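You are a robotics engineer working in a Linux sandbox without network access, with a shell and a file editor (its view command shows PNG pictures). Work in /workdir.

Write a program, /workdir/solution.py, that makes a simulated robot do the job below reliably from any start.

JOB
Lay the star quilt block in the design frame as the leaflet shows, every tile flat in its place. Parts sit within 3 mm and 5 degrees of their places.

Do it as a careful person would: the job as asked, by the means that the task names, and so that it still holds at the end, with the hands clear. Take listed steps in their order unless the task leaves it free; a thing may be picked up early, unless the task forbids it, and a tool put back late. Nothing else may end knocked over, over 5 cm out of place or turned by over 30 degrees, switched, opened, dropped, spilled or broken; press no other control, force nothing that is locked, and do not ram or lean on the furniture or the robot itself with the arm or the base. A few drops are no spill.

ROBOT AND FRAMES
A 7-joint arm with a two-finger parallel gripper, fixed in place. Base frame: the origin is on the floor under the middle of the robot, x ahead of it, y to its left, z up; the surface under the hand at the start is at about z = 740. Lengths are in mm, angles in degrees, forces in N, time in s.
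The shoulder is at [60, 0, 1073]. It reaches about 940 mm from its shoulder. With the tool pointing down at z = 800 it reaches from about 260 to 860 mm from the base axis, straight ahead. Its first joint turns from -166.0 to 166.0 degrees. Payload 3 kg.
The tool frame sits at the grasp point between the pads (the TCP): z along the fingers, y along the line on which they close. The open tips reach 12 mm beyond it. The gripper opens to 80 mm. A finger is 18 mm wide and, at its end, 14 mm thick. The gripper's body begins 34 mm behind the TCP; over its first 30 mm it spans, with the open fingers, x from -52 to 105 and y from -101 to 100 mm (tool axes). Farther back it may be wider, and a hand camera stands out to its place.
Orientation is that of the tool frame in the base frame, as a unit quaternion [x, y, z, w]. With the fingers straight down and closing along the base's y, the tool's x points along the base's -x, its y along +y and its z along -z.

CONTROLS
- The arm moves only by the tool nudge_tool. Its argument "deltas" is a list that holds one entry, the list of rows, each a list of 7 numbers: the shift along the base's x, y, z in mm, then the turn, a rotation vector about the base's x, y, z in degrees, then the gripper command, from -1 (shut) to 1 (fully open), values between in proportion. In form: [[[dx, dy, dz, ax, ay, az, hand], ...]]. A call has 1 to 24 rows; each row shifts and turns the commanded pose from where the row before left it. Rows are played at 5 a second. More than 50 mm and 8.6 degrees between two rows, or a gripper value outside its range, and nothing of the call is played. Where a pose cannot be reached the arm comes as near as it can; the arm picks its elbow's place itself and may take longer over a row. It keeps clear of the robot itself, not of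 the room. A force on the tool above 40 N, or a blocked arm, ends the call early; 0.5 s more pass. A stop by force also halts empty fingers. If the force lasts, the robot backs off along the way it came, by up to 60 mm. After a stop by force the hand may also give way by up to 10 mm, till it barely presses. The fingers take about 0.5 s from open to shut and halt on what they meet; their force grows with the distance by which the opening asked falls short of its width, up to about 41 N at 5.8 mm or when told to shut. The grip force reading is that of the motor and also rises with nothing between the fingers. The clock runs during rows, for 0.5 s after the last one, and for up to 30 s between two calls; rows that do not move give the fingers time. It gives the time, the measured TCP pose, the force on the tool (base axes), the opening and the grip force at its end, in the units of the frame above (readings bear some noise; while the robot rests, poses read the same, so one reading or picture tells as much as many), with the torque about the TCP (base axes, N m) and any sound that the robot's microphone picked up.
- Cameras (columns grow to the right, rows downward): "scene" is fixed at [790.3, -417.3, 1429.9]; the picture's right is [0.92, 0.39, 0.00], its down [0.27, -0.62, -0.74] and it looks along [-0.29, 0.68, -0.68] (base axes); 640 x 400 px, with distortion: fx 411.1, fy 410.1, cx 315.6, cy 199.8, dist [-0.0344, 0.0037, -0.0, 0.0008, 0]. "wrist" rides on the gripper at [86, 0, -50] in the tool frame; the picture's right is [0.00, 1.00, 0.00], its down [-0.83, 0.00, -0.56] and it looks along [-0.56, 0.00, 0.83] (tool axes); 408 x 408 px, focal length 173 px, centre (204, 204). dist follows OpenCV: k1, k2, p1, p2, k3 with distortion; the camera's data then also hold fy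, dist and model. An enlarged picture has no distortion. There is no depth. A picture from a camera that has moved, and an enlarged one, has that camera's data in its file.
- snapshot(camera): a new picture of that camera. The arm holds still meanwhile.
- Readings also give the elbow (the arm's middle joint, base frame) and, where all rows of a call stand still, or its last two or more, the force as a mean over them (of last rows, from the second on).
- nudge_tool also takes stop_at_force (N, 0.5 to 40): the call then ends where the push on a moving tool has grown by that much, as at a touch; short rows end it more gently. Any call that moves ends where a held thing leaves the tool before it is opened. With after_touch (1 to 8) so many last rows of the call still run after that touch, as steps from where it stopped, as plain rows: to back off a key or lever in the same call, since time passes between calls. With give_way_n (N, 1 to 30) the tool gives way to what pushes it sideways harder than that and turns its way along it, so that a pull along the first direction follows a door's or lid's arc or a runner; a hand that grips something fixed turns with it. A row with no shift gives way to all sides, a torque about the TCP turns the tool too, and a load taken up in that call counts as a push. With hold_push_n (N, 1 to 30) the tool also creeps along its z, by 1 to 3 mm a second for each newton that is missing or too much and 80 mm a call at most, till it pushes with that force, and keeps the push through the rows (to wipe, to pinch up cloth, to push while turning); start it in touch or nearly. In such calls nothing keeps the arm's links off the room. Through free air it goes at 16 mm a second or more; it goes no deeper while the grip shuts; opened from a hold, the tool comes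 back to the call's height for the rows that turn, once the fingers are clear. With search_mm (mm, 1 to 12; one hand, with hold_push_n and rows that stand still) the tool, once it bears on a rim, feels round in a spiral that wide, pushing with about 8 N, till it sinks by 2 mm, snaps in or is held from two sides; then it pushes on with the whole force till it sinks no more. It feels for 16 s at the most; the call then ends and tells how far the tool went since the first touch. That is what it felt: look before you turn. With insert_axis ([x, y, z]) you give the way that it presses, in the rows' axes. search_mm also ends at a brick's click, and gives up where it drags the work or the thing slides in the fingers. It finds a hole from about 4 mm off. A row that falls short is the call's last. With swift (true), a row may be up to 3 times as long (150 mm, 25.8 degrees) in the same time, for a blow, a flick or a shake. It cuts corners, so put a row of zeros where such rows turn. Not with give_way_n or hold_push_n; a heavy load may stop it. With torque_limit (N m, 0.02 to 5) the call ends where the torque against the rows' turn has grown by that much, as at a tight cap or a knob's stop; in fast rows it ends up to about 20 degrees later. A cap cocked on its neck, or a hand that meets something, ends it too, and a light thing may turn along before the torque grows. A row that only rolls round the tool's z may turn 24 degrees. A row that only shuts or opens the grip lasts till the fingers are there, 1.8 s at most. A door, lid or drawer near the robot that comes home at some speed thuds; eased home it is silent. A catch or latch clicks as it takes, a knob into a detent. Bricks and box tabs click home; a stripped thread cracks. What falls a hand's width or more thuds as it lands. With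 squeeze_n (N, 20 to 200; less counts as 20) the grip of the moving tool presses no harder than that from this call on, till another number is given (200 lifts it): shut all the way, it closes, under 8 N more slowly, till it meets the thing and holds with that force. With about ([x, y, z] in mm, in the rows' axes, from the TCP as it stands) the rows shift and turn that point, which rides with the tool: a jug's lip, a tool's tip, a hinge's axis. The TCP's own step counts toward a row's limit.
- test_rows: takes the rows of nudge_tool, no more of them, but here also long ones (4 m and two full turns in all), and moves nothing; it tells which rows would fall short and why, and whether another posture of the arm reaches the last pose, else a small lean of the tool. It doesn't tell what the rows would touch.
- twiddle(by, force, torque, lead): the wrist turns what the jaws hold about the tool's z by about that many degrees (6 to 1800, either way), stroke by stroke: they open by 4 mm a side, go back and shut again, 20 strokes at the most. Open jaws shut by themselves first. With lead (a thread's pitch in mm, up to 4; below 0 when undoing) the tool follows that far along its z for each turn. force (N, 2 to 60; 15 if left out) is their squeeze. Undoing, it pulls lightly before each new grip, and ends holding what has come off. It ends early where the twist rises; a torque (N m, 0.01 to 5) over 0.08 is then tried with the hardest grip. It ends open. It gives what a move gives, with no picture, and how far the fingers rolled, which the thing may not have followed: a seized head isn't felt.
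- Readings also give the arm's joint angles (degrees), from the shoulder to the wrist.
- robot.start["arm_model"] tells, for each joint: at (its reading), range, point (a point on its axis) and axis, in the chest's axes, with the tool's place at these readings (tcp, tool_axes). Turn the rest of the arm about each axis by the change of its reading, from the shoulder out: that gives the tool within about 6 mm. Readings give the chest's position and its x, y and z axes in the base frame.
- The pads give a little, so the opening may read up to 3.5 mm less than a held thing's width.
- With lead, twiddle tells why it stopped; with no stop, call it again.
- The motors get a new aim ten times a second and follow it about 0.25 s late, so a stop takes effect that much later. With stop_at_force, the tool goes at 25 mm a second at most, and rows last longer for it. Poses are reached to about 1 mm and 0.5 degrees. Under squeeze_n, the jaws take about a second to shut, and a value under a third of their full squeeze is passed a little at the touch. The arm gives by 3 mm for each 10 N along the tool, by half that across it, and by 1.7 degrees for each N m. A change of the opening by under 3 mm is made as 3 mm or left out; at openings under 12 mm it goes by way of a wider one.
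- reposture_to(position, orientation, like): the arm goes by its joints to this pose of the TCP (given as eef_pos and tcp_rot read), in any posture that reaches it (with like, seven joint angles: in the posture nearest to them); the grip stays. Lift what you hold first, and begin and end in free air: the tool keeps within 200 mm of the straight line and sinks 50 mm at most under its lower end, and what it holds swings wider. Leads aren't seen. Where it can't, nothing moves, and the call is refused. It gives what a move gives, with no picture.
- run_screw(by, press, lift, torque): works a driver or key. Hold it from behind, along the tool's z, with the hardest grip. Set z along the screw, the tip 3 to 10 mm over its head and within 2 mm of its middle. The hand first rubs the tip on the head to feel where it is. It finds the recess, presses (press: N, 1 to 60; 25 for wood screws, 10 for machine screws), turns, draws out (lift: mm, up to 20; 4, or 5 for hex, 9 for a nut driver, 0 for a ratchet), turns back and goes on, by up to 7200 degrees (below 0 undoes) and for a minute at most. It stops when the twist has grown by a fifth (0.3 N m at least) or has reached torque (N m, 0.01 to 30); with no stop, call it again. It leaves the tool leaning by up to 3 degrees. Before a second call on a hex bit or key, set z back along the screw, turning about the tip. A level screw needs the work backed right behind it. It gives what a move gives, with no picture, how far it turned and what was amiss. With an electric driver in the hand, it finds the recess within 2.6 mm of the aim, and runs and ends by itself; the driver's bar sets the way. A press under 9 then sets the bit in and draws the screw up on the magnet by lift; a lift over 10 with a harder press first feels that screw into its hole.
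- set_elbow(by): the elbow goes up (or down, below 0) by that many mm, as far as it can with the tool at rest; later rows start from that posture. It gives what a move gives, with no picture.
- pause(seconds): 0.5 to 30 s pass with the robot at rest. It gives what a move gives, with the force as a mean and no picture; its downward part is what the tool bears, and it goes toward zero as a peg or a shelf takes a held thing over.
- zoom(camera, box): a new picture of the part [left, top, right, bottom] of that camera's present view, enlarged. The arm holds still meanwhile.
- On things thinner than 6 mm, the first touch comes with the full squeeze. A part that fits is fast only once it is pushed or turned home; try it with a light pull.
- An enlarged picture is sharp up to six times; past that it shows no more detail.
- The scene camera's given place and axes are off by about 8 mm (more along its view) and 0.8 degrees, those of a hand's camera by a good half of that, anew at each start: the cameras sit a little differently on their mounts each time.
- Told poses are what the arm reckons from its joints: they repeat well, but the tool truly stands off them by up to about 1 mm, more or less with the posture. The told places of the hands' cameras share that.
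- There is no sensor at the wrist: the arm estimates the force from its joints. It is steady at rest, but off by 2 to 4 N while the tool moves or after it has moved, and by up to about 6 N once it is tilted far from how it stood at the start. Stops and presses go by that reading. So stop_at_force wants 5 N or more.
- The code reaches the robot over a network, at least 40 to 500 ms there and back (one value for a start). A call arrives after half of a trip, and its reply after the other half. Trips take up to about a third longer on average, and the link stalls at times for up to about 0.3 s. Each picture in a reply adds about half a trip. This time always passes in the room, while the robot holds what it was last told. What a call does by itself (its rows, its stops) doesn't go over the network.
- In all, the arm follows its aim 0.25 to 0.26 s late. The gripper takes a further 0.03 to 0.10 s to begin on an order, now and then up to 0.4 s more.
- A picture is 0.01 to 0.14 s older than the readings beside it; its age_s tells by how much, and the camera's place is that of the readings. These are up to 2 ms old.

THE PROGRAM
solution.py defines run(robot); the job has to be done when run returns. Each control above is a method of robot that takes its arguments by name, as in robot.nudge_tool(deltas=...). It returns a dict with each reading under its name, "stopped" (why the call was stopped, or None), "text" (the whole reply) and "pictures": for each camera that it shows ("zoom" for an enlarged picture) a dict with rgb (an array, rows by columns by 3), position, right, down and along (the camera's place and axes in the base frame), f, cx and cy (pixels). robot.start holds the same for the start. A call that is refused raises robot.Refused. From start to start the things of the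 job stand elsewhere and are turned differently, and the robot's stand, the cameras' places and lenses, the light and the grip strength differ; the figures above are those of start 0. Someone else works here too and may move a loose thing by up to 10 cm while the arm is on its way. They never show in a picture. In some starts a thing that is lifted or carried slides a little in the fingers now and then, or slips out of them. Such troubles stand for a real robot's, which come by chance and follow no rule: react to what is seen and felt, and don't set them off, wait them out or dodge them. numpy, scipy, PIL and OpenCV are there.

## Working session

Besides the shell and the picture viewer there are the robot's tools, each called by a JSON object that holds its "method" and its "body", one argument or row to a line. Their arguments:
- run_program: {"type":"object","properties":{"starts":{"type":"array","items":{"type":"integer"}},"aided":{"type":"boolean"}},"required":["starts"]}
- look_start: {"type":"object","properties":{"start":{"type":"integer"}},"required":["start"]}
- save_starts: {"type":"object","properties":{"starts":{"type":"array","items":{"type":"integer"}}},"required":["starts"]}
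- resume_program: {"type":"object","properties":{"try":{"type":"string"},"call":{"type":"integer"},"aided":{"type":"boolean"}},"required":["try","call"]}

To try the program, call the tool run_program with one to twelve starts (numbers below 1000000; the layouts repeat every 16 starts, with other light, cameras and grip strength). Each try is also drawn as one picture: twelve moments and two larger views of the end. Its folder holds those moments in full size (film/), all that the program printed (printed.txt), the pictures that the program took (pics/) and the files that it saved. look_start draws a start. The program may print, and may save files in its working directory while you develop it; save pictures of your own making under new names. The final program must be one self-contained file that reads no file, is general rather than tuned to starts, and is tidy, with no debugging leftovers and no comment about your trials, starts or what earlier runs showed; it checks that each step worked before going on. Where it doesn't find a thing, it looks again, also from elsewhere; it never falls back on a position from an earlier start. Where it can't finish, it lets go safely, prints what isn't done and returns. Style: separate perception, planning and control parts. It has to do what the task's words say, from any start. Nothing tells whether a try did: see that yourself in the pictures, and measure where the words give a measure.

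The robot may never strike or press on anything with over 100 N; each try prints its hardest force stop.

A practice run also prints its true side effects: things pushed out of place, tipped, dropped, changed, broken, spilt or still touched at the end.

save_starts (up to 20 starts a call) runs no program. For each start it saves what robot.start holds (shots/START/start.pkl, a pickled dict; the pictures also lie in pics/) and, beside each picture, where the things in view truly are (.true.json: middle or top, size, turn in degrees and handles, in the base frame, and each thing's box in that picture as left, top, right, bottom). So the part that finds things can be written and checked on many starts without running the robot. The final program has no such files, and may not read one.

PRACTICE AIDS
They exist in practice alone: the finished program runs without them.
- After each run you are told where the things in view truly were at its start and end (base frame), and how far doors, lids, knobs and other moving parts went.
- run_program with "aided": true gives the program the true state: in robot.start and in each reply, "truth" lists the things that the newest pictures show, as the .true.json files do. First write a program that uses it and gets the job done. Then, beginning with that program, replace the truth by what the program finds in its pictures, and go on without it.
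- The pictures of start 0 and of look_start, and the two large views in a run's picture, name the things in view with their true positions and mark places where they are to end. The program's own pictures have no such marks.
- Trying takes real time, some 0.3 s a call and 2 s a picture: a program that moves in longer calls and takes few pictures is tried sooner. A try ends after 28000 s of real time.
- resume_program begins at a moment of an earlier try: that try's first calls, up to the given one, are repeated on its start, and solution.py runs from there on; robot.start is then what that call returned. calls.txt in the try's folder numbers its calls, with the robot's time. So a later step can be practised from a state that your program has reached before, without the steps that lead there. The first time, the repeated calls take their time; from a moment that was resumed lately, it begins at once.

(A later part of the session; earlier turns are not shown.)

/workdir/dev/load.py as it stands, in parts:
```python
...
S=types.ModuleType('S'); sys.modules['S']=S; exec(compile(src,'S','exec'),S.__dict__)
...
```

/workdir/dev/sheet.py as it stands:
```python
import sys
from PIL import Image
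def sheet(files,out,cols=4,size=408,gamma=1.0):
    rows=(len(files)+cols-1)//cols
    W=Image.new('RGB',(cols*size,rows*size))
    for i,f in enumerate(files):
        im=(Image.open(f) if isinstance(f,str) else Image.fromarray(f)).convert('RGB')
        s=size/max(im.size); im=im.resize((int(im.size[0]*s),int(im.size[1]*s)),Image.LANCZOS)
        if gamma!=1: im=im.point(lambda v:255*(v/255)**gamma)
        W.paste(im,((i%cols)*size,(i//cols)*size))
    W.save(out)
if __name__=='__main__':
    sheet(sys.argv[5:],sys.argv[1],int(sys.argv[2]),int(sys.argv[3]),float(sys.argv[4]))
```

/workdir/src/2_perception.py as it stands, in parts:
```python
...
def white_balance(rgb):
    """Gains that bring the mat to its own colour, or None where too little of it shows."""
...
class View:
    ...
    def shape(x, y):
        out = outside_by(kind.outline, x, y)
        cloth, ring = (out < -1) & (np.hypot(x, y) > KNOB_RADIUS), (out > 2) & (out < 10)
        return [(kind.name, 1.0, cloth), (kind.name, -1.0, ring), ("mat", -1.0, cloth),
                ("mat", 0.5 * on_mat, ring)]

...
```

{"method": "run_program", "body": {
  "starts": [6,5,14],
  "aided": true
}}

```text
start 6: the program ran to its end; ended at 51 s after 43 calls; force stops 0; side effects: none; picture: runs/006_start6/film.png
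truly, at the start (base frame, mm): design frame middle [613.0, 418.0, 748.0], turned -35.0 degrees; yellow square tile middle [839.0, 290.0, 751.0], turned -4.0 degrees; red triangle tile middle [350.0, 388.0, 751.0], turned 166.0 degrees; red triangle tile middle [819.0, 55.0, 751.0], turned -144.0 degrees; red triangle tile middle [302.0, 726.0, 751.0], turned -161.0 degrees; red triangle tile middle [738.0, 208.0, 751.0], turned 117.0 degrees; cream triangle tile middle [660.0, 117.0, 751.0], turned -62.0 degrees; cream triangle tile middle [513.0, 611.0, 751.0], turned 126.0 degrees; cream triangle tile middle [391.0, 644.0, 751.0], turned 110.0 degrees; cream triangle tile middle [284.0, 520.0, 751.0], turned 37.0 degrees; blue square tile middle [423.0, 506.0, 751.0], turned 50.0 degrees; blue square tile middle [922.0, 218.0, 751.0], turned 130.0 degrees; blue square tile middle [513.0, 221.0, 751.0], turned -13.0 degrees; blue square tile middle [943.0, 48.0, 751.0], turned -80.0 degrees
truly, at the end (base frame, mm): design frame middle [613.0, 418.0, 748.0], turned -35.0 degrees; yellow square tile middle [839.0, 289.0, 752.0], turned -4.0 degrees; red triangle tile middle [350.0, 388.0, 751.0], turned 166.0 degrees; red triangle tile middle [819.0, 55.0, 751.0], turned -144.0 degrees; red triangle tile middle [302.0, 726.0, 751.0], turned -161.0 degrees; red triangle tile middle [738.0, 208.0, 751.0], turned 117.0 degrees; cream triangle tile middle [660.0, 117.0, 751.0], turned -62.0 degrees; cream triangle tile middle [513.0, 611.0, 751.0], turned 126.0 degrees; cream triangle tile middle [391.0, 644.0, 751.0], turned 110.0 degrees; cream triangle tile middle [284.0, 520.0, 751.0], turned 37.0 degrees; blue square tile middle [423.0, 506.0, 751.0], turned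 50.0 degrees; blue square tile middle [922.0, 217.0, 752.0], turned 130.0 degrees; blue square tile middle [513.0, 221.0, 751.0], turned -13.0 degrees; blue square tile middle [943.0, 47.0, 752.0], turned -80.0 degrees; leaflet middle [835.0, 541.0, 873.0], turned -42.0 degrees
 [-0.6, 1.9, 0.8] 11.8 [-2.8, 74.6, 10.3, 50.7, -18.1, 20.8, -171.2] 28.9
[{'name': 'blue square tile', 'centre': [943.0, 48.0, 796.0], 'size': [59.0, 59.0, 23.0], 'yaw': -80.0, 'tilt': 0, 'foot_top_z': [784.0, 807.0]}]
  aim [937.41  47.7  774.99] err [-0.51 -0.3  -1.39] [-0.05 -0.09  0.09] spare 8.2 None [-2.0, 1.9, 0.4] 11.8 [-2.3, 80.8, 10.4, 44.2, -18.0, 20.9, -171.9] 31.0
  aim [937.41  47.7  764.99] err [-0.31 -0.6  -0.69] [-0.05  0.06  0.09] spare 5.6 None [-0.5, 0.8, 2.2] 11.8 [-2.0, 83.3, 10.6, 41.0, -17.8, 21.6, -172.5] 32.7
  aim [937.41  47.7  764.99] err [-0.31 -0.6  -0.79] [-0.05 -0.09  0.09] spare 5.6 None [-0.8, 0.9, 1.9] 24.8 [-2.0, 83.3, 10.6, 41.0, -17.9, 21.6, -172.5] 33.9
  aim [937.41  47.7  808.99] err [-0.41 -0.2  -1.49] [-0.05 -0.05  0.09] spare 16.0 None [-0.9, 2.5, 0.3] 24.8 [-3.1, 74.7, 10.7, 50.6, -18.8, 20.8, -170.9] 35.6
yellow square tile 831.2286087473169 16 18.4456125039909
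  aim [837.11 289.3  808.02] err [-0.41 -0.2  -1.72] [0.1  0.25 0.08] spare 25.5 None [0.2, 0.3, 1.9] 24.8 [11.6, 67.0, 14.8, 57.6, -18.8, 41.1, -172.1] 38.4
  aim [837.11 289.3  780.02] err [-0.41 -0.6  -1.22] [0.12 0.15 0.06] spare 21.3 None [-0.1, 1.8, 1.7] 24.8 [12.1, 70.7, 14.5, 55.0, -19.1, 40.1, -172.3] 40.0
  aim [837.11 289.3  764.02] err [-0.01 -0.4  -1.02] [0.12 0.15 0.06] spare 18.4 None [-0.3, 1.0, 1.1] 24.8 [12.4, 73.1, 14.4, 52.9, -19.2, 39.6, -172.4] 41.8
  aim [837.11 289.3  764.02] err [-0.11 -0.5  -1.12] [0.1  0.25 0.08] spare 18.4 None [-0.2, 0.9, 1.2] 11.8 [12.4, 73.1, 14.4, 52.9, -19.2, 39.7, -172.4] 43.4
  aim [837.11 289.3  808.02] err [ 0.29 -0.7  -1.02] [0.1  0.25 0.08] spare 25.5 None [-0.6, 0.6, 1.6] 11.8 [11.4, 67.1, 15.2, 57.4, -19.2, 41.2, -172.0] 44.9
[{'name': 'yellow square tile', 'centre': [839.0, 289.0, 795.0], 'size': [59.0, 59.0, 23.0], 'yaw': -4.0, 'tilt': 0, 'foot_top_z': [784.0, 807.0]}]
  aim [837.11 289.3  774.02] err [-0.21 -0.4  -1.32] [0.01 0.12 0.07] spare 20.3 None [-0.1, 1.5, 0.3] 11.8 [12.0, 71.6, 14.8, 54.1, -19.6, 40.0, -172.1] 46.9
  aim [837.11 289.3  764.02] err [-0.21 -0.4  -1.32] [0.1  0.25 0.08] spare 18.4 None [-0.6, 1.1, 2.1] 11.8 [12.2, 73.1, 14.7, 52.9, -19.6, 39.7, -172.2] 48.7
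  aim [837.11 289.3  764.02] err [-0.21 -0.4  -1.32] [0.1  0.25 0.08] spare 18.4 None [-0.8, 1.1, 2.1] 24.8 [12.2, 73.1, 14.7, 52.9, -19.6, 39.7, -172.2] 50.0
  aim [837.11 289.3  808.02] err [-1.11  0.   -1.52] [0.12 0.15 0.06] spare 25.5 None [-1.3, 0.3, 1.3] 24.8 [11.2, 66.9, 15.5, 57.9, -19.7, 41.0, -171.7] 50.9

start 5: the program ran to its end; ended at 47 s after 43 calls; force stops 0; side effects: none; picture: runs/006_start5/film.png
truly, at the start (base frame, mm): design frame middle [572.0, 533.0, 748.0], turned 30.0 degrees; yellow square tile middle [736.0, 431.0, 751.0], turned 35.0 degrees; red triangle tile middle [407.0, 424.0, 751.0], turned 179.0 degrees; red triangle tile middle [795.0, 157.0, 751.0], turned 112.0 degrees; red triangle tile middle [318.0, 705.0, 751.0], turned 109.0 degrees; red triangle tile middle [926.0, 113.0, 751.0], turned 25.0 degrees; cream triangle tile middle [704.0, 208.0, 751.0], turned 81.0 degrees; cream triangle tile middle [410.0, 650.0, 751.0], turned -106.0 degrees; cream triangle tile middle [483.0, 356.0, 751.0], turned 140.0 degrees; cream triangle tile middle [188.0, 708.0, 751.0], turned -57.0 degrees; blue square tile middle [457.0, 738.0, 751.0], turned 134.0 degrees; blue square tile middle [780.0, 282.0, 751.0], turned 121.0 degrees; blue square tile middle [296.0, 514.0, 751.0], turned 170.0 degrees; blue square tile middle [663.0, 304.0, 751.0], turned 149.0 degrees
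truly, at the end (base frame, mm): design frame middle [572.0, 533.0, 748.0], turned 30.0 degrees; yellow square tile middle [735.0, 431.0, 752.0], turned 35.0 degrees; red triangle tile middle [407.0, 424.0, 751.0], turned 179.0 degrees; red triangle tile middle [795.0, 157.0, 751.0], turned 112.0 degrees; red triangle tile middle [926.0, 113.0, 752.0], turned 25.0 degrees; cream triangle tile middle [704.0, 208.0, 751.0], turned 81.0 degrees; cream triangle tile middle [410.0, 650.0, 751.0], turned -106.0 degrees; cream triangle tile middle [483.0, 356.0, 751.0], turned 140.0 degrees; blue square tile middle [780.0, 282.0, 751.0], turned 121.0 degrees; blue square tile middle [296.0, 514.0, 751.0], turned 170.0 degrees; blue square tile middle [663.0, 304.0, 751.0], turned 149.0 degrees; leaflet middle [808.0, 651.0, 873.0], turned -46.0 degrees
18.8 None [-1.2, 1.2, -0.2] 11.4 [50.0, 71.3, 22.6, 51.3, -27.8, 45.5, -169.6] 27.4
[{'name': 'blue square tile', 'centre': [457.0, 738.0, 796.0], 'size': [59.0, 59.0, 23.0], 'yaw': 134.0, 'tilt': 0, 'foot_top_z': [784.0, 808.0]}]
  aim [456.05 736.23 774.02] err [ 0.05  1.27 -0.32] [-0.1   0.03  0.24] spare 13.6 None [-0.6, 1.0, -0.3] 11.4 [51.0, 76.0, 22.1, 47.4, -28.0, 44.4, -170.1] 28.9
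  aim [456.05 736.23 764.02] err [ 0.25  1.87 -0.02] [-0.05 -0.07  0.25] spare 11.8 None [0.7, 1.3, -0.4] 11.4 [51.5, 77.9, 22.0, 45.2, -27.9, 44.5, -170.4] 30.6
  aim [456.05 736.23 764.02] err [ 0.25  1.77 -0.02] [-0.05 -0.07  0.25] spare 11.8 None [0.7, 1.3, -0.3] 24.4 [51.5, 77.9, 22.0, 45.2, -27.9, 44.5, -170.4] 31.7
  aim [456.05 736.23 808.02] err [-0.15  0.67 -1.02] [-0.05 -0.07  0.25] spare 18.8 None [-0.1, 1.4, -0.6] 24.4 [49.8, 71.2, 22.7, 51.7, -28.0, 45.3, -169.4] 32.5
yellow square tile 801.7088000015966 4 11.299870088251964
  aim [735.67 430.79 806.6 ] err [0.33 2.21 0.6 ] [ 0.27  0.02 -0.13] spare 16.8 None [0.3, 3.1, 0.9] 24.4 [23.7, 68.9, 17.5, 50.5, -18.5, 58.8, -173.7] 35.2
  aim [735.67 430.79 778.6 ] err [1.23 1.71 0.7 ] [ 0.15 -0.01 -0.03] spare 13.6 None [-2.4, 0.4, 0.6] 24.4 [24.3, 72.6, 17.0, 47.7, -18.8, 57.7, -173.9] 36.4
  aim [735.67 430.79 762.6 ] err [0.83 1.61 0.2 ] [ 0.15 -0.01 -0.03] spare 11.3 None [-1.5, 0.3, 1.0] 24.4 [24.7, 74.9, 16.8, 45.8, -19.0, 57.3, -174.1] 38.0
  aim [735.67 430.79 762.6 ] err [0.93 1.61 0.4 ] [0.1  0.1  0.44] spare 11.3 None [-0.9, 0.8, 1.1] 11.4 [24.7, 74.9, 16.7, 45.8, -18.9, 57.2, -173.6] 39.5
  aim [735.67 430.79 806.6 ] err [0.63 2.01 0.9 ] [0.1  0.1  0.44] spare 16.8 None [1.1, 0.5, 0.3] 11.4 [23.7, 68.8, 17.5, 50.6, -18.8, 58.7, -173.1] 40.7
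[{'name': 'yellow square tile', 'centre': [735.0, 432.0, 796.0], 'size': [59.0, 59.0, 23.0], 'yaw': 35.0, 'tilt': 0, 'foot_top_z': [784.0, 807.0]}]
  aim [735.67 430.79 772.6 ] err [0.43 1.31 0.6 ] [0.1  0.1  0.44] spare 12.8 None [0.3, -0.4, 1.3] 11.4 [24.3, 73.1, 17.1, 47.6, -19.1, 57.2, -173.3] 42.2
  aim [735.67 430.79 762.6 ] err [0.43 1.41 0.6 ] [0.1  0.1  0.44] spare 11.3 None [-0.8, 0.2, 0.9] 11.4 [24.6, 74.7, 17.0, 46.2, -19.2, 57.0, -173.4] 43.9
  aim [735.67 430.79 762.6 ] err [0.53 1.41 0.5 ] [0.1  0.1  0.44] spare 11.3 None [-0.6, 0.3, 0.1] 24.4 [24.5, 74.7, 17.0, 46.3, -19.2, 57.0, -173.4] 45.0
  aim [735.67 430.79 806.6 ] err [ 0.73  1.91 -0.5 ] [0.11 0.09 0.33] spare 16.8 None [0.4, 0.6, 0.2] 24.4 [23.7, 69.1, 17.7, 50.3, -19.1, 58.7, -173.0] 46.6

start 14: the program ran to its end; ended at 50 s after 43 calls; force stops 0; side effects: none; picture: runs/006_start14/film.png
truly, at the start (base frame, mm): design frame middle [593.0, 527.0, 748.0], turned -48.0 degrees; yellow square tile middle [566.0, 328.0, 751.0], turned -136.0 degrees; red triangle tile middle [326.0, 558.0, 751.0], turned 86.0 degrees; red triangle tile middle [704.0, 188.0, 751.0], turned 125.0 degrees; red triangle tile middle [232.0, 785.0, 751.0], turned -56.0 degrees; red triangle tile middle [813.0, 103.0, 751.0], turned -128.0 degrees; cream triangle tile middle [452.0, 425.0, 751.0], turned 111.0 degrees; cream triangle tile middle [448.0, 801.0, 751.0], turned -20.0 degrees; cream triangle tile middle [368.0, 722.0, 751.0], turned 149.0 degrees; cream triangle tile middle [150.0, 743.0, 751.0], turned -46.0 degrees; blue square tile middle [471.0, 652.0, 751.0], turned 137.0 degrees; blue square tile middle [753.0, 283.0, 751.0], turned -168.0 degrees; blue square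 tile middle [267.0, 641.0, 751.0], turned -34.0 degrees; blue square tile middle [700.0, 391.0, 751.0], turned -119.0 degrees
truly, at the end (base frame, mm): design frame middle [593.0, 527.0, 748.0], turned -48.0 degrees; yellow square tile middle [566.0, 328.0, 751.0], turned -136.0 degrees; red triangle tile middle [326.0, 558.0, 751.0], turned 86.0 degrees; red triangle tile middle [231.0, 785.0, 752.0], turned -56.0 degrees; red triangle tile middle [813.0, 103.0, 751.0], turned -128.0 degrees; cream triangle tile middle [452.0, 425.0, 751.0], turned 111.0 degrees; cream triangle tile middle [447.0, 801.0, 752.0], turned -20.0 degrees; cream triangle tile middle [367.0, 722.0, 752.0], turned 149.0 degrees; cream triangle tile middle [150.0, 743.0, 751.0], turned -46.0 degrees; blue square tile middle [471.0, 652.0, 751.0], turned 137.0 degrees; blue square tile middle [753.0, 283.0, 751.0], turned -168.0 degrees; blue square tile middle [267.0, 641.0, 751.0], turned -34.0 degrees; leaflet middle [824.0, 733.0, 873.0], turned -53.0 degrees
.6, 61.3, -169.4] 29.1
[{'name': 'red triangle tile', 'centre': [231.0, 785.0, 796.0], 'size': [59.0, 59.0, 23.0], 'yaw': -56.0, 'tilt': 0, 'foot_top_z': [784.0, 807.0]}]
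  aim [214.99 787.91 772.6 ] err [-0.59  1.29 -1.4 ] [ 0.14 -0.02 -0.  ] spare 11.1 None [-1.9, 0.6, -0.5] 12.0 [65.8, 76.8, 29.5, 44.7, -32.8, 60.3, -170.1] 31.0
  aim [214.99 787.91 762.6 ] err [-0.69  1.29 -1.5 ] [ 0.07  0.06 -0.  ] spare 9.6 None [-3.9, -2.5, 4.0] 12.0 [66.2, 78.2, 29.3, 43.4, -32.8, 59.9, -170.4] 32.8
  aim [214.99 787.91 762.6 ] err [-0.79  1.29 -1.5 ] [ 0.07  0.06 -0.  ] spare 9.6 None [-3.0, 0.5, -1.6] 25.0 [66.2, 78.2, 29.3, 43.4, -32.8, 60.0, -170.4] 34.0
  aim [214.99 787.91 806.6 ] err [-1.29  0.49 -2.9 ] [ 0.14 -0.02 -0.  ] spare 15.1 None [-1.4, 0.0, -1.7] 25.0 [64.5, 72.2, 30.2, 49.0, -32.5, 61.2, -169.4] 35.0
cream triangle tile 795.4780323703063 4 17.454181325442278
  aim [384.58 725.82 806.6 ] err [-1.98  0.98 -1.4 ] [ 0.18 -0.06 -0.16] spare 23.0 None [-0.8, 0.4, -0.7] 25.0 [50.9, 68.7, 28.2, 54.8, -30.4, 58.4, -169.1] 36.8
  aim [384.58 725.82 778.6 ] err [-1.28  1.88 -1.8 ] [ 0.06  0.13 -0.17] spare 19.8 None [-1.1, 0.0, -2.1] 25.0 [51.9, 72.3, 27.4, 52.1, -30.8, 57.3, -169.4] 38.3
  aim [384.58 725.82 762.6 ] err [-1.28  1.78 -1.2 ] [ 0.06  0.13 -0.17] spare 17.5 None [-1.1, 0.0, -2.1] 25.0 [52.4, 74.4, 27.1, 50.3, -30.9, 56.7, -169.6] 40.1
  aim [384.58 725.82 762.6 ] err [-1.08  1.68 -1.1 ] [ 0.06  0.13 -0.17] spare 17.5 None [-1.2, 0.0, -2.0] 12.0 [52.4, 74.4, 27.1, 50.4, -30.9, 56.7, -169.6] 41.7
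  aim [384.58 725.82 806.6 ] err [-0.98  1.58 -1.2 ] [ 0.06  0.13 -0.17] spare 23.0 None [0.1, -0.2, -0.9] 12.0 [51.0, 68.9, 28.1, 54.4, -30.4, 58.6, -169.1] 43.2
[{'name': 'cream triangle tile', 'centre': [367.0, 723.0, 796.0], 'size': [59.0, 59.0, 23.0], 'yaw': 149.0, 'tilt': 0, 'foot_top_z': [784.0, 807.0]}]
  aim [384.58 725.82 772.6 ] err [-0.78  0.58 -1.9 ] [-0.04  0.07 -0.17] spare 19.0 None [-1.0, 0.4, -3.4] 12.0 [51.8, 72.8, 27.3, 52.1, -30.9, 56.8, -169.4] 45.1
  aim [384.58 725.82 762.6 ] err [-0.98  1.48 -1.3 ] [ 0.12  0.03 -0.17] spare 17.5 None [-0.8, -0.6, -1.3] 12.0 [52.4, 74.4, 27.1, 50.4, -30.9, 56.7, -169.6] 46.8
  aim [384.58 725.82 762.6 ] err [-0.98  1.38 -1.4 ] [ 0.12  0.03 -0.17] spare 17.5 None [-0.6, -0.6, -1.8] 25.0 [52.3, 74.4, 27.1, 50.4, -30.9, 56.7, -169.6] 48.0
  aim [384.58 725.82 806.6 ] err [-1.28  1.38 -2.7 ] [ 0.12  0.03 -0.17] spare 23.0 None [-0.4, -0.4, -1.7] 25.0 [51.1, 69.0, 28.1, 54.4, -30.5, 58.5, -169.1] 49.8
```

```bash
cd /workdir; for s in 6 5 14; do cut -c1-175 runs/006_start$s/printed.txt | head -13; done; ls runs/006_start6/pics | head -30
```

```text
blue square tile 889.1389092824585 38 4.601804577229814
  aim [822.27 201.54 817.66] err [-0.27 -0.24 -0.36] [-0.01  0.23 -0.23] spare 16.9 None [0.3, 0.0, 2.1] 24.8 [8.1, 66.0, 12.7, 52.4, -13.1, 62.6, -167.1] 5.5
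  aim [915.94 216.47 809.  ] err [-0.44 -0.27 -1.2 ] [ 0.14 -0.1  -0.1 ] spare 15.6 None [-2.8, 1.7, 1.4] 24.8 [7.9, 75.7, 10.7, 50.2, -19.9, 17.3, -170.4] 7.7
  aim [915.94 216.47 781.  ] err [-0.34 -0.57 -0.9 ] [ 0.14 -0.1  -0.1 ] spare 8.9 None [-1.3, 1.7, 0.5] 24.8 [8.3, 81.0, 10.9, 44.6, -19.7, 17.5, -171.1] 9.2
  aim [915.94 216.47 765.  ] err [-0.44 -0.57 -0.9 ] [ 0.14 -0.1  -0.1 ] spare 4.6 None [-1.6, 1.0, 1.7] 24.8 [8.7, 84.9, 11.3, 39.8, -19.4, 18.4, -172.0] 11.1
  aim [915.94 216.47 765.  ] err [-0.44 -0.77 -0.7 ] [ 0.13  0.01 -0.1 ] spare 4.6 None [-1.6, 1.0, 1.7] 11.8 [8.7, 84.8, 11.3, 39.8, -19.4, 18.3, -172.0] 12.7
  aim [915.94 216.47 809.  ] err [-0.94 -0.37 -1.2 ] [ 0.17  0.   -0.21] spare 15.6 None [-1.8, 1.7, 2.0] 11.8 [7.6, 75.6, 11.0, 50.6, -20.7, 17.0, -169.8] 14.2
[{'name': 'blue square tile', 'centre': [921.0, 218.0, 795.0], 'size': [59.0, 59.0, 23.0], 'yaw': 130.0, 'tilt': 0, 'foot_top_z': [783.0, 807.0]}]
  aim [915.94 216.47 775.  ] err [-0.94 -0.77 -1.4 ] [ 0.13  0.01 -0.1 ] spare 7.3 None [-1.2, 2.5, 1.6] 11.8 [8.2, 82.3, 11.4, 43.3, -20.5, 17.6, -170.9] 16.2
  aim [915.94 216.47 765.  ] err [-0.64 -0.67 -0.9 ] [ 0.13  0.01 -0.1 ] spare 4.6 None [-1.9, 1.6, 2.9] 11.8 [8.5, 84.8, 11.7, 40.0, -20.2, 18.3, -171.6] 18.0
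  aim [915.94 216.47 765.  ] err [-0.64 -0.77 -0.9 ] [ 0.17  0.   -0.21] spare 4.6 None [-2.0, 1.6, 3.0] 24.8 [8.5, 84.8, 11.7, 40.0, -20.2, 18.3, -171.6] 19.2
  aim [915.94 216.47 809.  ] err [-0.24 -0.17 -1.1 ] [ 0.17  0.   -0.21] spare 15.6 None [-0.6, 1.6, 1.9] 24.8 [7.4, 75.8, 11.5, 50.3, -21.5, 17.2, -169.5] 20.3
blue square tile 884.3036808698695 35 5.637971784788078
red triangle tile 865.5275916763125 28 12.555365743223547
  aim [827.61 144.39 831.21] err [ 0.99  0.01 -0.61] [-0.09  0.04 -0.19] spare 91.7 None [-0.5, -2.7, -0.6] 24.6 [14.8, 51.1, -4.7, 84.7, -19.2, 23.2, -137.0] 5.7
  aim [915.97  96.32 808.82] err [ 1.53 -0.52 -0.72] [-0.07 -0.07  0.02] spare 21.6 None [-0.9, -0.4, -0.2] 24.6 [-0.5, 71.4, 11.9, 53.5, -18.4, 28.6, -171.7] 7.0
  aim [915.97  96.32 780.82] err [ 1.23  0.58 -1.32] [-0.18 -0.08 -0.  ] spare 16.2 None [0.8, -0.4, 0.3] 24.6 [0.1, 75.8, 11.7, 49.6, -18.6, 27.9, -171.9] 8.4
  aim [915.97  96.32 764.82] err [ 1.43  0.38 -0.82] [-0.18  0.04 -0.  ] spare 12.6 None [1.1, -0.4, -0.3] 24.6 [0.4, 78.7, 11.7, 46.5, -18.5, 28.0, -172.2] 10.0
  aim [915.97  96.32 764.82] err [ 1.33  0.28 -1.12] [-0.18  0.04 -0.  ] spare 12.6 None [1.0, -0.4, -0.4] 11.9 [0.4, 78.7, 11.7, 46.6, -18.5, 27.9, -172.2] 11.4
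  aim [915.97  96.32 808.82] err [ 0.73 -0.12 -1.52] [-0.18 -0.08 -0.  ] spare 21.6 None [0.5, -0.8, 0.6] 11.9 [-0.7, 71.3, 12.2, 53.9, -19.0, 28.2, -171.3] 12.5
[{'name': 'red triangle tile', 'centre': [926.0, 113.0, 796.0], 'size': [59.0, 59.0, 23.0], 'yaw': 25.0, 'tilt': 0, 'foot_top_z': [784.0, 808.0]}]
  aim [915.97  96.32 774.82] err [ 0.73  0.88 -0.52] [-0.18 -0.08 -0.  ] spare 14.8 None [-0.4, 0.3, -1.0] 11.9 [0.0, 76.6, 12.0, 48.9, -19.2, 27.7, -171.6] 14.0
  aim [915.97  96.32 764.82] err [ 1.33  0.68 -1.32] [-0.18 -0.08 -0.  ] spare 12.6 None [-0.8, 0.8, -0.6] 11.9 [0.2, 78.7, 12.0, 46.6, -19.1, 27.9, -171.9] 15.6
  aim [915.97  96.32 764.82] err [ 1.33  0.68 -1.22] [-0.18 -0.08 -0.  ] spare 12.6 None [-0.9, 0.7, -0.4] 24.9 [0.2, 78.7, 12.0, 46.6, -19.1, 28.0, -171.9] 16.7
  aim [915.97  96.32 808.82] err [ 0.63  0.08 -2.22] [-0.18 -0.08 -0.  ] spare 21.6 None [0.4, 0.4, -2.2] 24.9 [0.2, 71.1, 10.6, 54.1, -16.7, 27.9, -172.3] 17.6
blue square tile 838.0053699111958 16 11.793273184604118
cream triangle tile 876.7139208151818 32 8.614331511183309
  aim [391.9  623.89 850.62] err [-0.7   0.81 -0.92] [-0.22 -0.13  0.06] spare 100.1 None [-1.1, -0.4, -1.4] 25.0 [44.8, 45.5, 21.4, 87.4, -19.7, 50.9, -116.6] 5.5
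  aim [430.25 789.21 808.95] err [-1.45  1.29 -1.05] [-0.11  0.    0.  ] spare 18.4 None [-0.3, 1.1, -1.2] 25.0 [52.0, 75.8, 23.9, 50.2, -37.6, 27.1, -163.7] 8.7
  aim [430.25 789.21 780.95] err [-0.65  1.29 -1.25] [-0.03  0.03  0.09] spare 12.5 None [0.0, 2.0, 0.8] 25.0 [53.1, 80.6, 23.8, 45.1, -37.2, 26.9, -164.9] 10.2
  aim [430.25 789.21 764.95] err [-0.85  1.09 -0.95] [-0.03  0.03  0.09] spare 8.6 None [0.4, -0.1, -1.1] 25.0 [53.9, 83.7, 23.8, 41.7, -36.8, 27.0, -165.9] 12.0
  aim [430.25 789.21 764.95] err [-0.65  1.09 -0.95] [ 0.04 -0.03  0.05] spare 8.6 None [1.0, 0.2, 0.7] 11.7 [53.9, 83.8, 23.9, 41.5, -36.7, 27.0, -166.0] 13.5
  aim [430.25 789.21 808.95] err [-0.55  0.69 -1.85] [-0.03  0.03  0.09] spare 18.4 None [0.8, 0.5, -2.3] 11.7 [51.9, 75.8, 24.0, 50.3, -37.7, 27.0, -163.7] 15.0
[{'name': 'cream triangle tile', 'centre': [447.0, 801.0, 795.0], 'size': [59.0, 59.0, 23.0], 'yaw': -20.0, 'tilt': 0, 'foot_top_z': [783.0, 807.0]}]
  aim [430.25 789.21 774.95] err [-1.45  0.89 -1.25] [-0.03  0.03  0.09] spare 11.1 None [-1.4, 1.7, -2.2] 11.7 [53.3, 81.5, 23.7, 44.5, -37.3, 26.7, -164.9] 16.9
  aim [430.25 789.21 764.95] err [-1.15  1.09 -1.15] [-0.03  0.03  0.09] spare 8.6 None [-1.8, 0.3, -1.1] 11.7 [53.9, 83.6, 23.9, 41.8, -36.9, 26.9, -165.8] 18.7
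  aim [430.25 789.21 764.95] err [-1.15  0.99 -1.15] [-0.03  0.03  0.09] spare 8.6 None [-1.6, 0.2, -1.4] 24.7 [53.9, 83.6, 23.9, 41.8, -36.9, 26.9, -165.8] 19.9
  aim [430.25 789.21 808.95] err [-1.05  1.29 -1.35] [-0.03  0.03  0.09] spare 18.4 None [-0.5, 1.4, -2.5] 24.7 [51.9, 75.8, 24.0, 50.3, -37.8, 27.0, -163.5] 21.0
red triangle tile 803.3985058050927 4 9.630668211505508
000_scene.json
000_scene.png
000_wrist.json
000_wrist.png
004_wrist.json
004_wrist.png
008_zoom.json
008_zoom.png
010_zoom.json
010_zoom.png
012_zoom.json
012_zoom.png
013_zoom.json
013_zoom.png
021_wrist.json
021_wrist.png
024_zoom.json
024_zoom.png
027_zoom.json
027_zoom.png
029_zoom.json
029_zoom.png
030_zoom.json
030_zoom.png
038_wrist.json
038_wrist.png
041_zoom.json
041_zoom.png
043_zoom.json
043_zoom.png
```

```bash
cd /workdir/runs; python3 ../dev/sheet.py /tmp/a.png 4 440 0.9 006_start6/pics/{004_wrist,008_zoom,012_zoom,013_zoom}.png $(ls 006_start5/pics/*zoom.png | sed -n '1p;3p;4p') $(ls 006_start14/pics/*_wrist.png | sed -n '2p')  $(ls 006_start14/pics/*zoom.png | sed -n '3p;7p;11p;12p')
```

```text
(no output)
```

View /tmp/a.png

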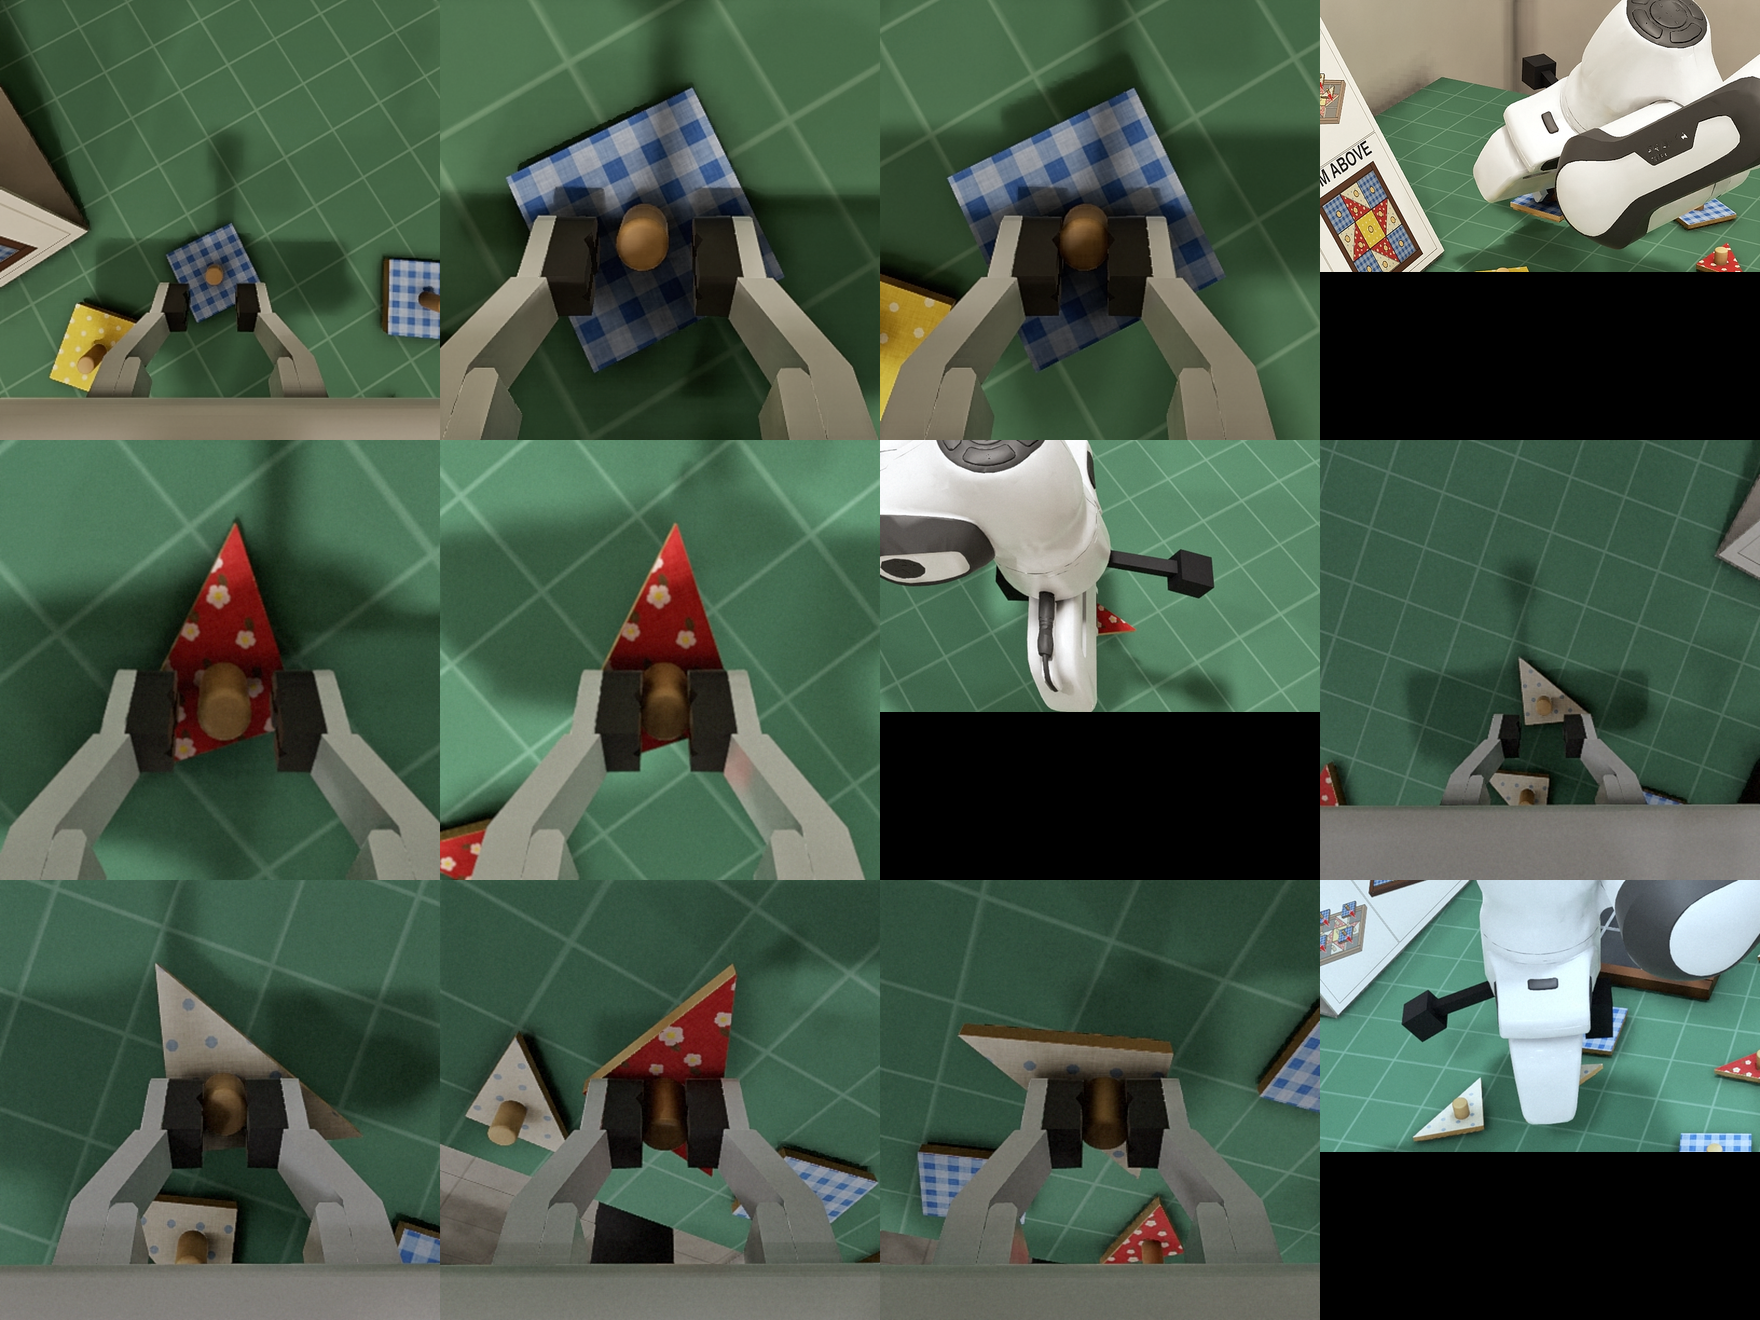

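```bash
cd /workdir/dev; cat > rp.py <<'E'
from load import *
import os
def pic(path):
    j=json.load(open(path[:-4]+'.json')); j['rgb']=np.array(Image.open(path).convert('RGB')); return j
if __name__=='__main__':
    print({k:v for k,v in pic('/workdir/runs/006_start6/pics/008_zoom.png').items() if k!='rgb'})
    import matplotlib; matplotlib.use('Agg'); import matplotlib.pyplot as plt
E
python3 rp.py; cat > col2.py <<'E'
from rp import *
W=Image.new('RGB',(1600,1600),(255,255,255)); 
rows=[]
for r in ['006_start6','006_start5','006_start14','004_start0']:
    fs=sorted(glob.glob(f'/workdir/runs/{r}/pics/*.png'))
    ws=[f for f in fs if 'wrist' in f]
    print(r,[np.round(1/S.white_balance(pic(f)['rgb'])) for f in ws][:5])
    g=S.white_balance(pic(ws[0])['rgb'])
    A=np.full((500,500,3),255,np.uint8); B=A.copy()
    for f in fs:
        im=pic(f)['rgb']
        if im.shape[:2]!=(408,408): continue
        im=cv2.GaussianBlur(im,(0,0),1.0)[:300:2,::2].reshape(-1,3); c=im*g+0.02
        x=np.log(c[:,0]/c[:,1]); y=np.log(c[:,2]/c[:,1])
        A[np.clip(200-y*160,0,499).astype(int),np.clip(170+x*160,0,499).astype(int)]=im
        B[np.clip(499-c[:,1]*160,0,499).astype(int),np.clip(170+x*160,0,499).astype(int)]=im
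    for v in np.arange(-2,3,.5):
        cv2.line(A,(int(170+v*160),0),(int(170+v*160),499),(0,0,0) if v==0 else (150,150,255),1); cv2.line(A,(0,int(200-v*160)),(499,int(200-v*160)),(0,0,0) if v==0 else (150,150,255),1)
        cv2.line(B,(int(170+v*160),0),(int(170+v*160),499),(0,0,0) if v==0 else (150,150,255),1); cv2.line(B,(0,int(499-v*160)),(499,int(499-v*160)),(150,150,255),1)
    rows.append(np.vstack([A,B]))
Image.fromarray(np.hstack(rows)).save('/tmp/a.png')
E
python3 col2.py
```

```text
{'position': [950.4, 225.4, 857.7], 'right': [0.248, -0.9687, -0.0008], 'down': [-0.9668, -0.2474, -0.064], 'along': [0.0618, 0.0166, -0.998], 'f': 353.5, 'cx': 204.0, 'cy': 81.6, 'age_s': 0.043}
006_start6 [array([128., 114.,  98.], dtype=float32), array([97., 90., 75.], dtype=float32), array([107.,  99.,  82.], dtype=float32), array([110., 100.,  85.], dtype=float32)]
006_start5 [array([139., 134., 127.], dtype=float32), array([111., 110., 101.], dtype=float32), array([141., 135., 127.], dtype=float32), array([97., 94., 86.], dtype=float32)]
006_start14 [array([92., 90., 86.], dtype=float32), array([79., 79., 76.], dtype=float32), array([72., 72., 69.], dtype=float32), array([70., 70., 68.], dtype=float32)]
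004_start0 [array([121., 118., 110.], dtype=float32), array([138., 131., 125.], dtype=float32), array([108., 103.,  99.], dtype=float32)]Traceback (most recent call last):
  File "/workdir/dev/rp.py", line 7, in <module>
    import matplotlib; matplotlib.use('Agg'); import matplotlib.pyplot as plt
    ^^^^^^^^^^^^^^^^^
ModuleNotFoundError: No module named 'matplotlib'
```

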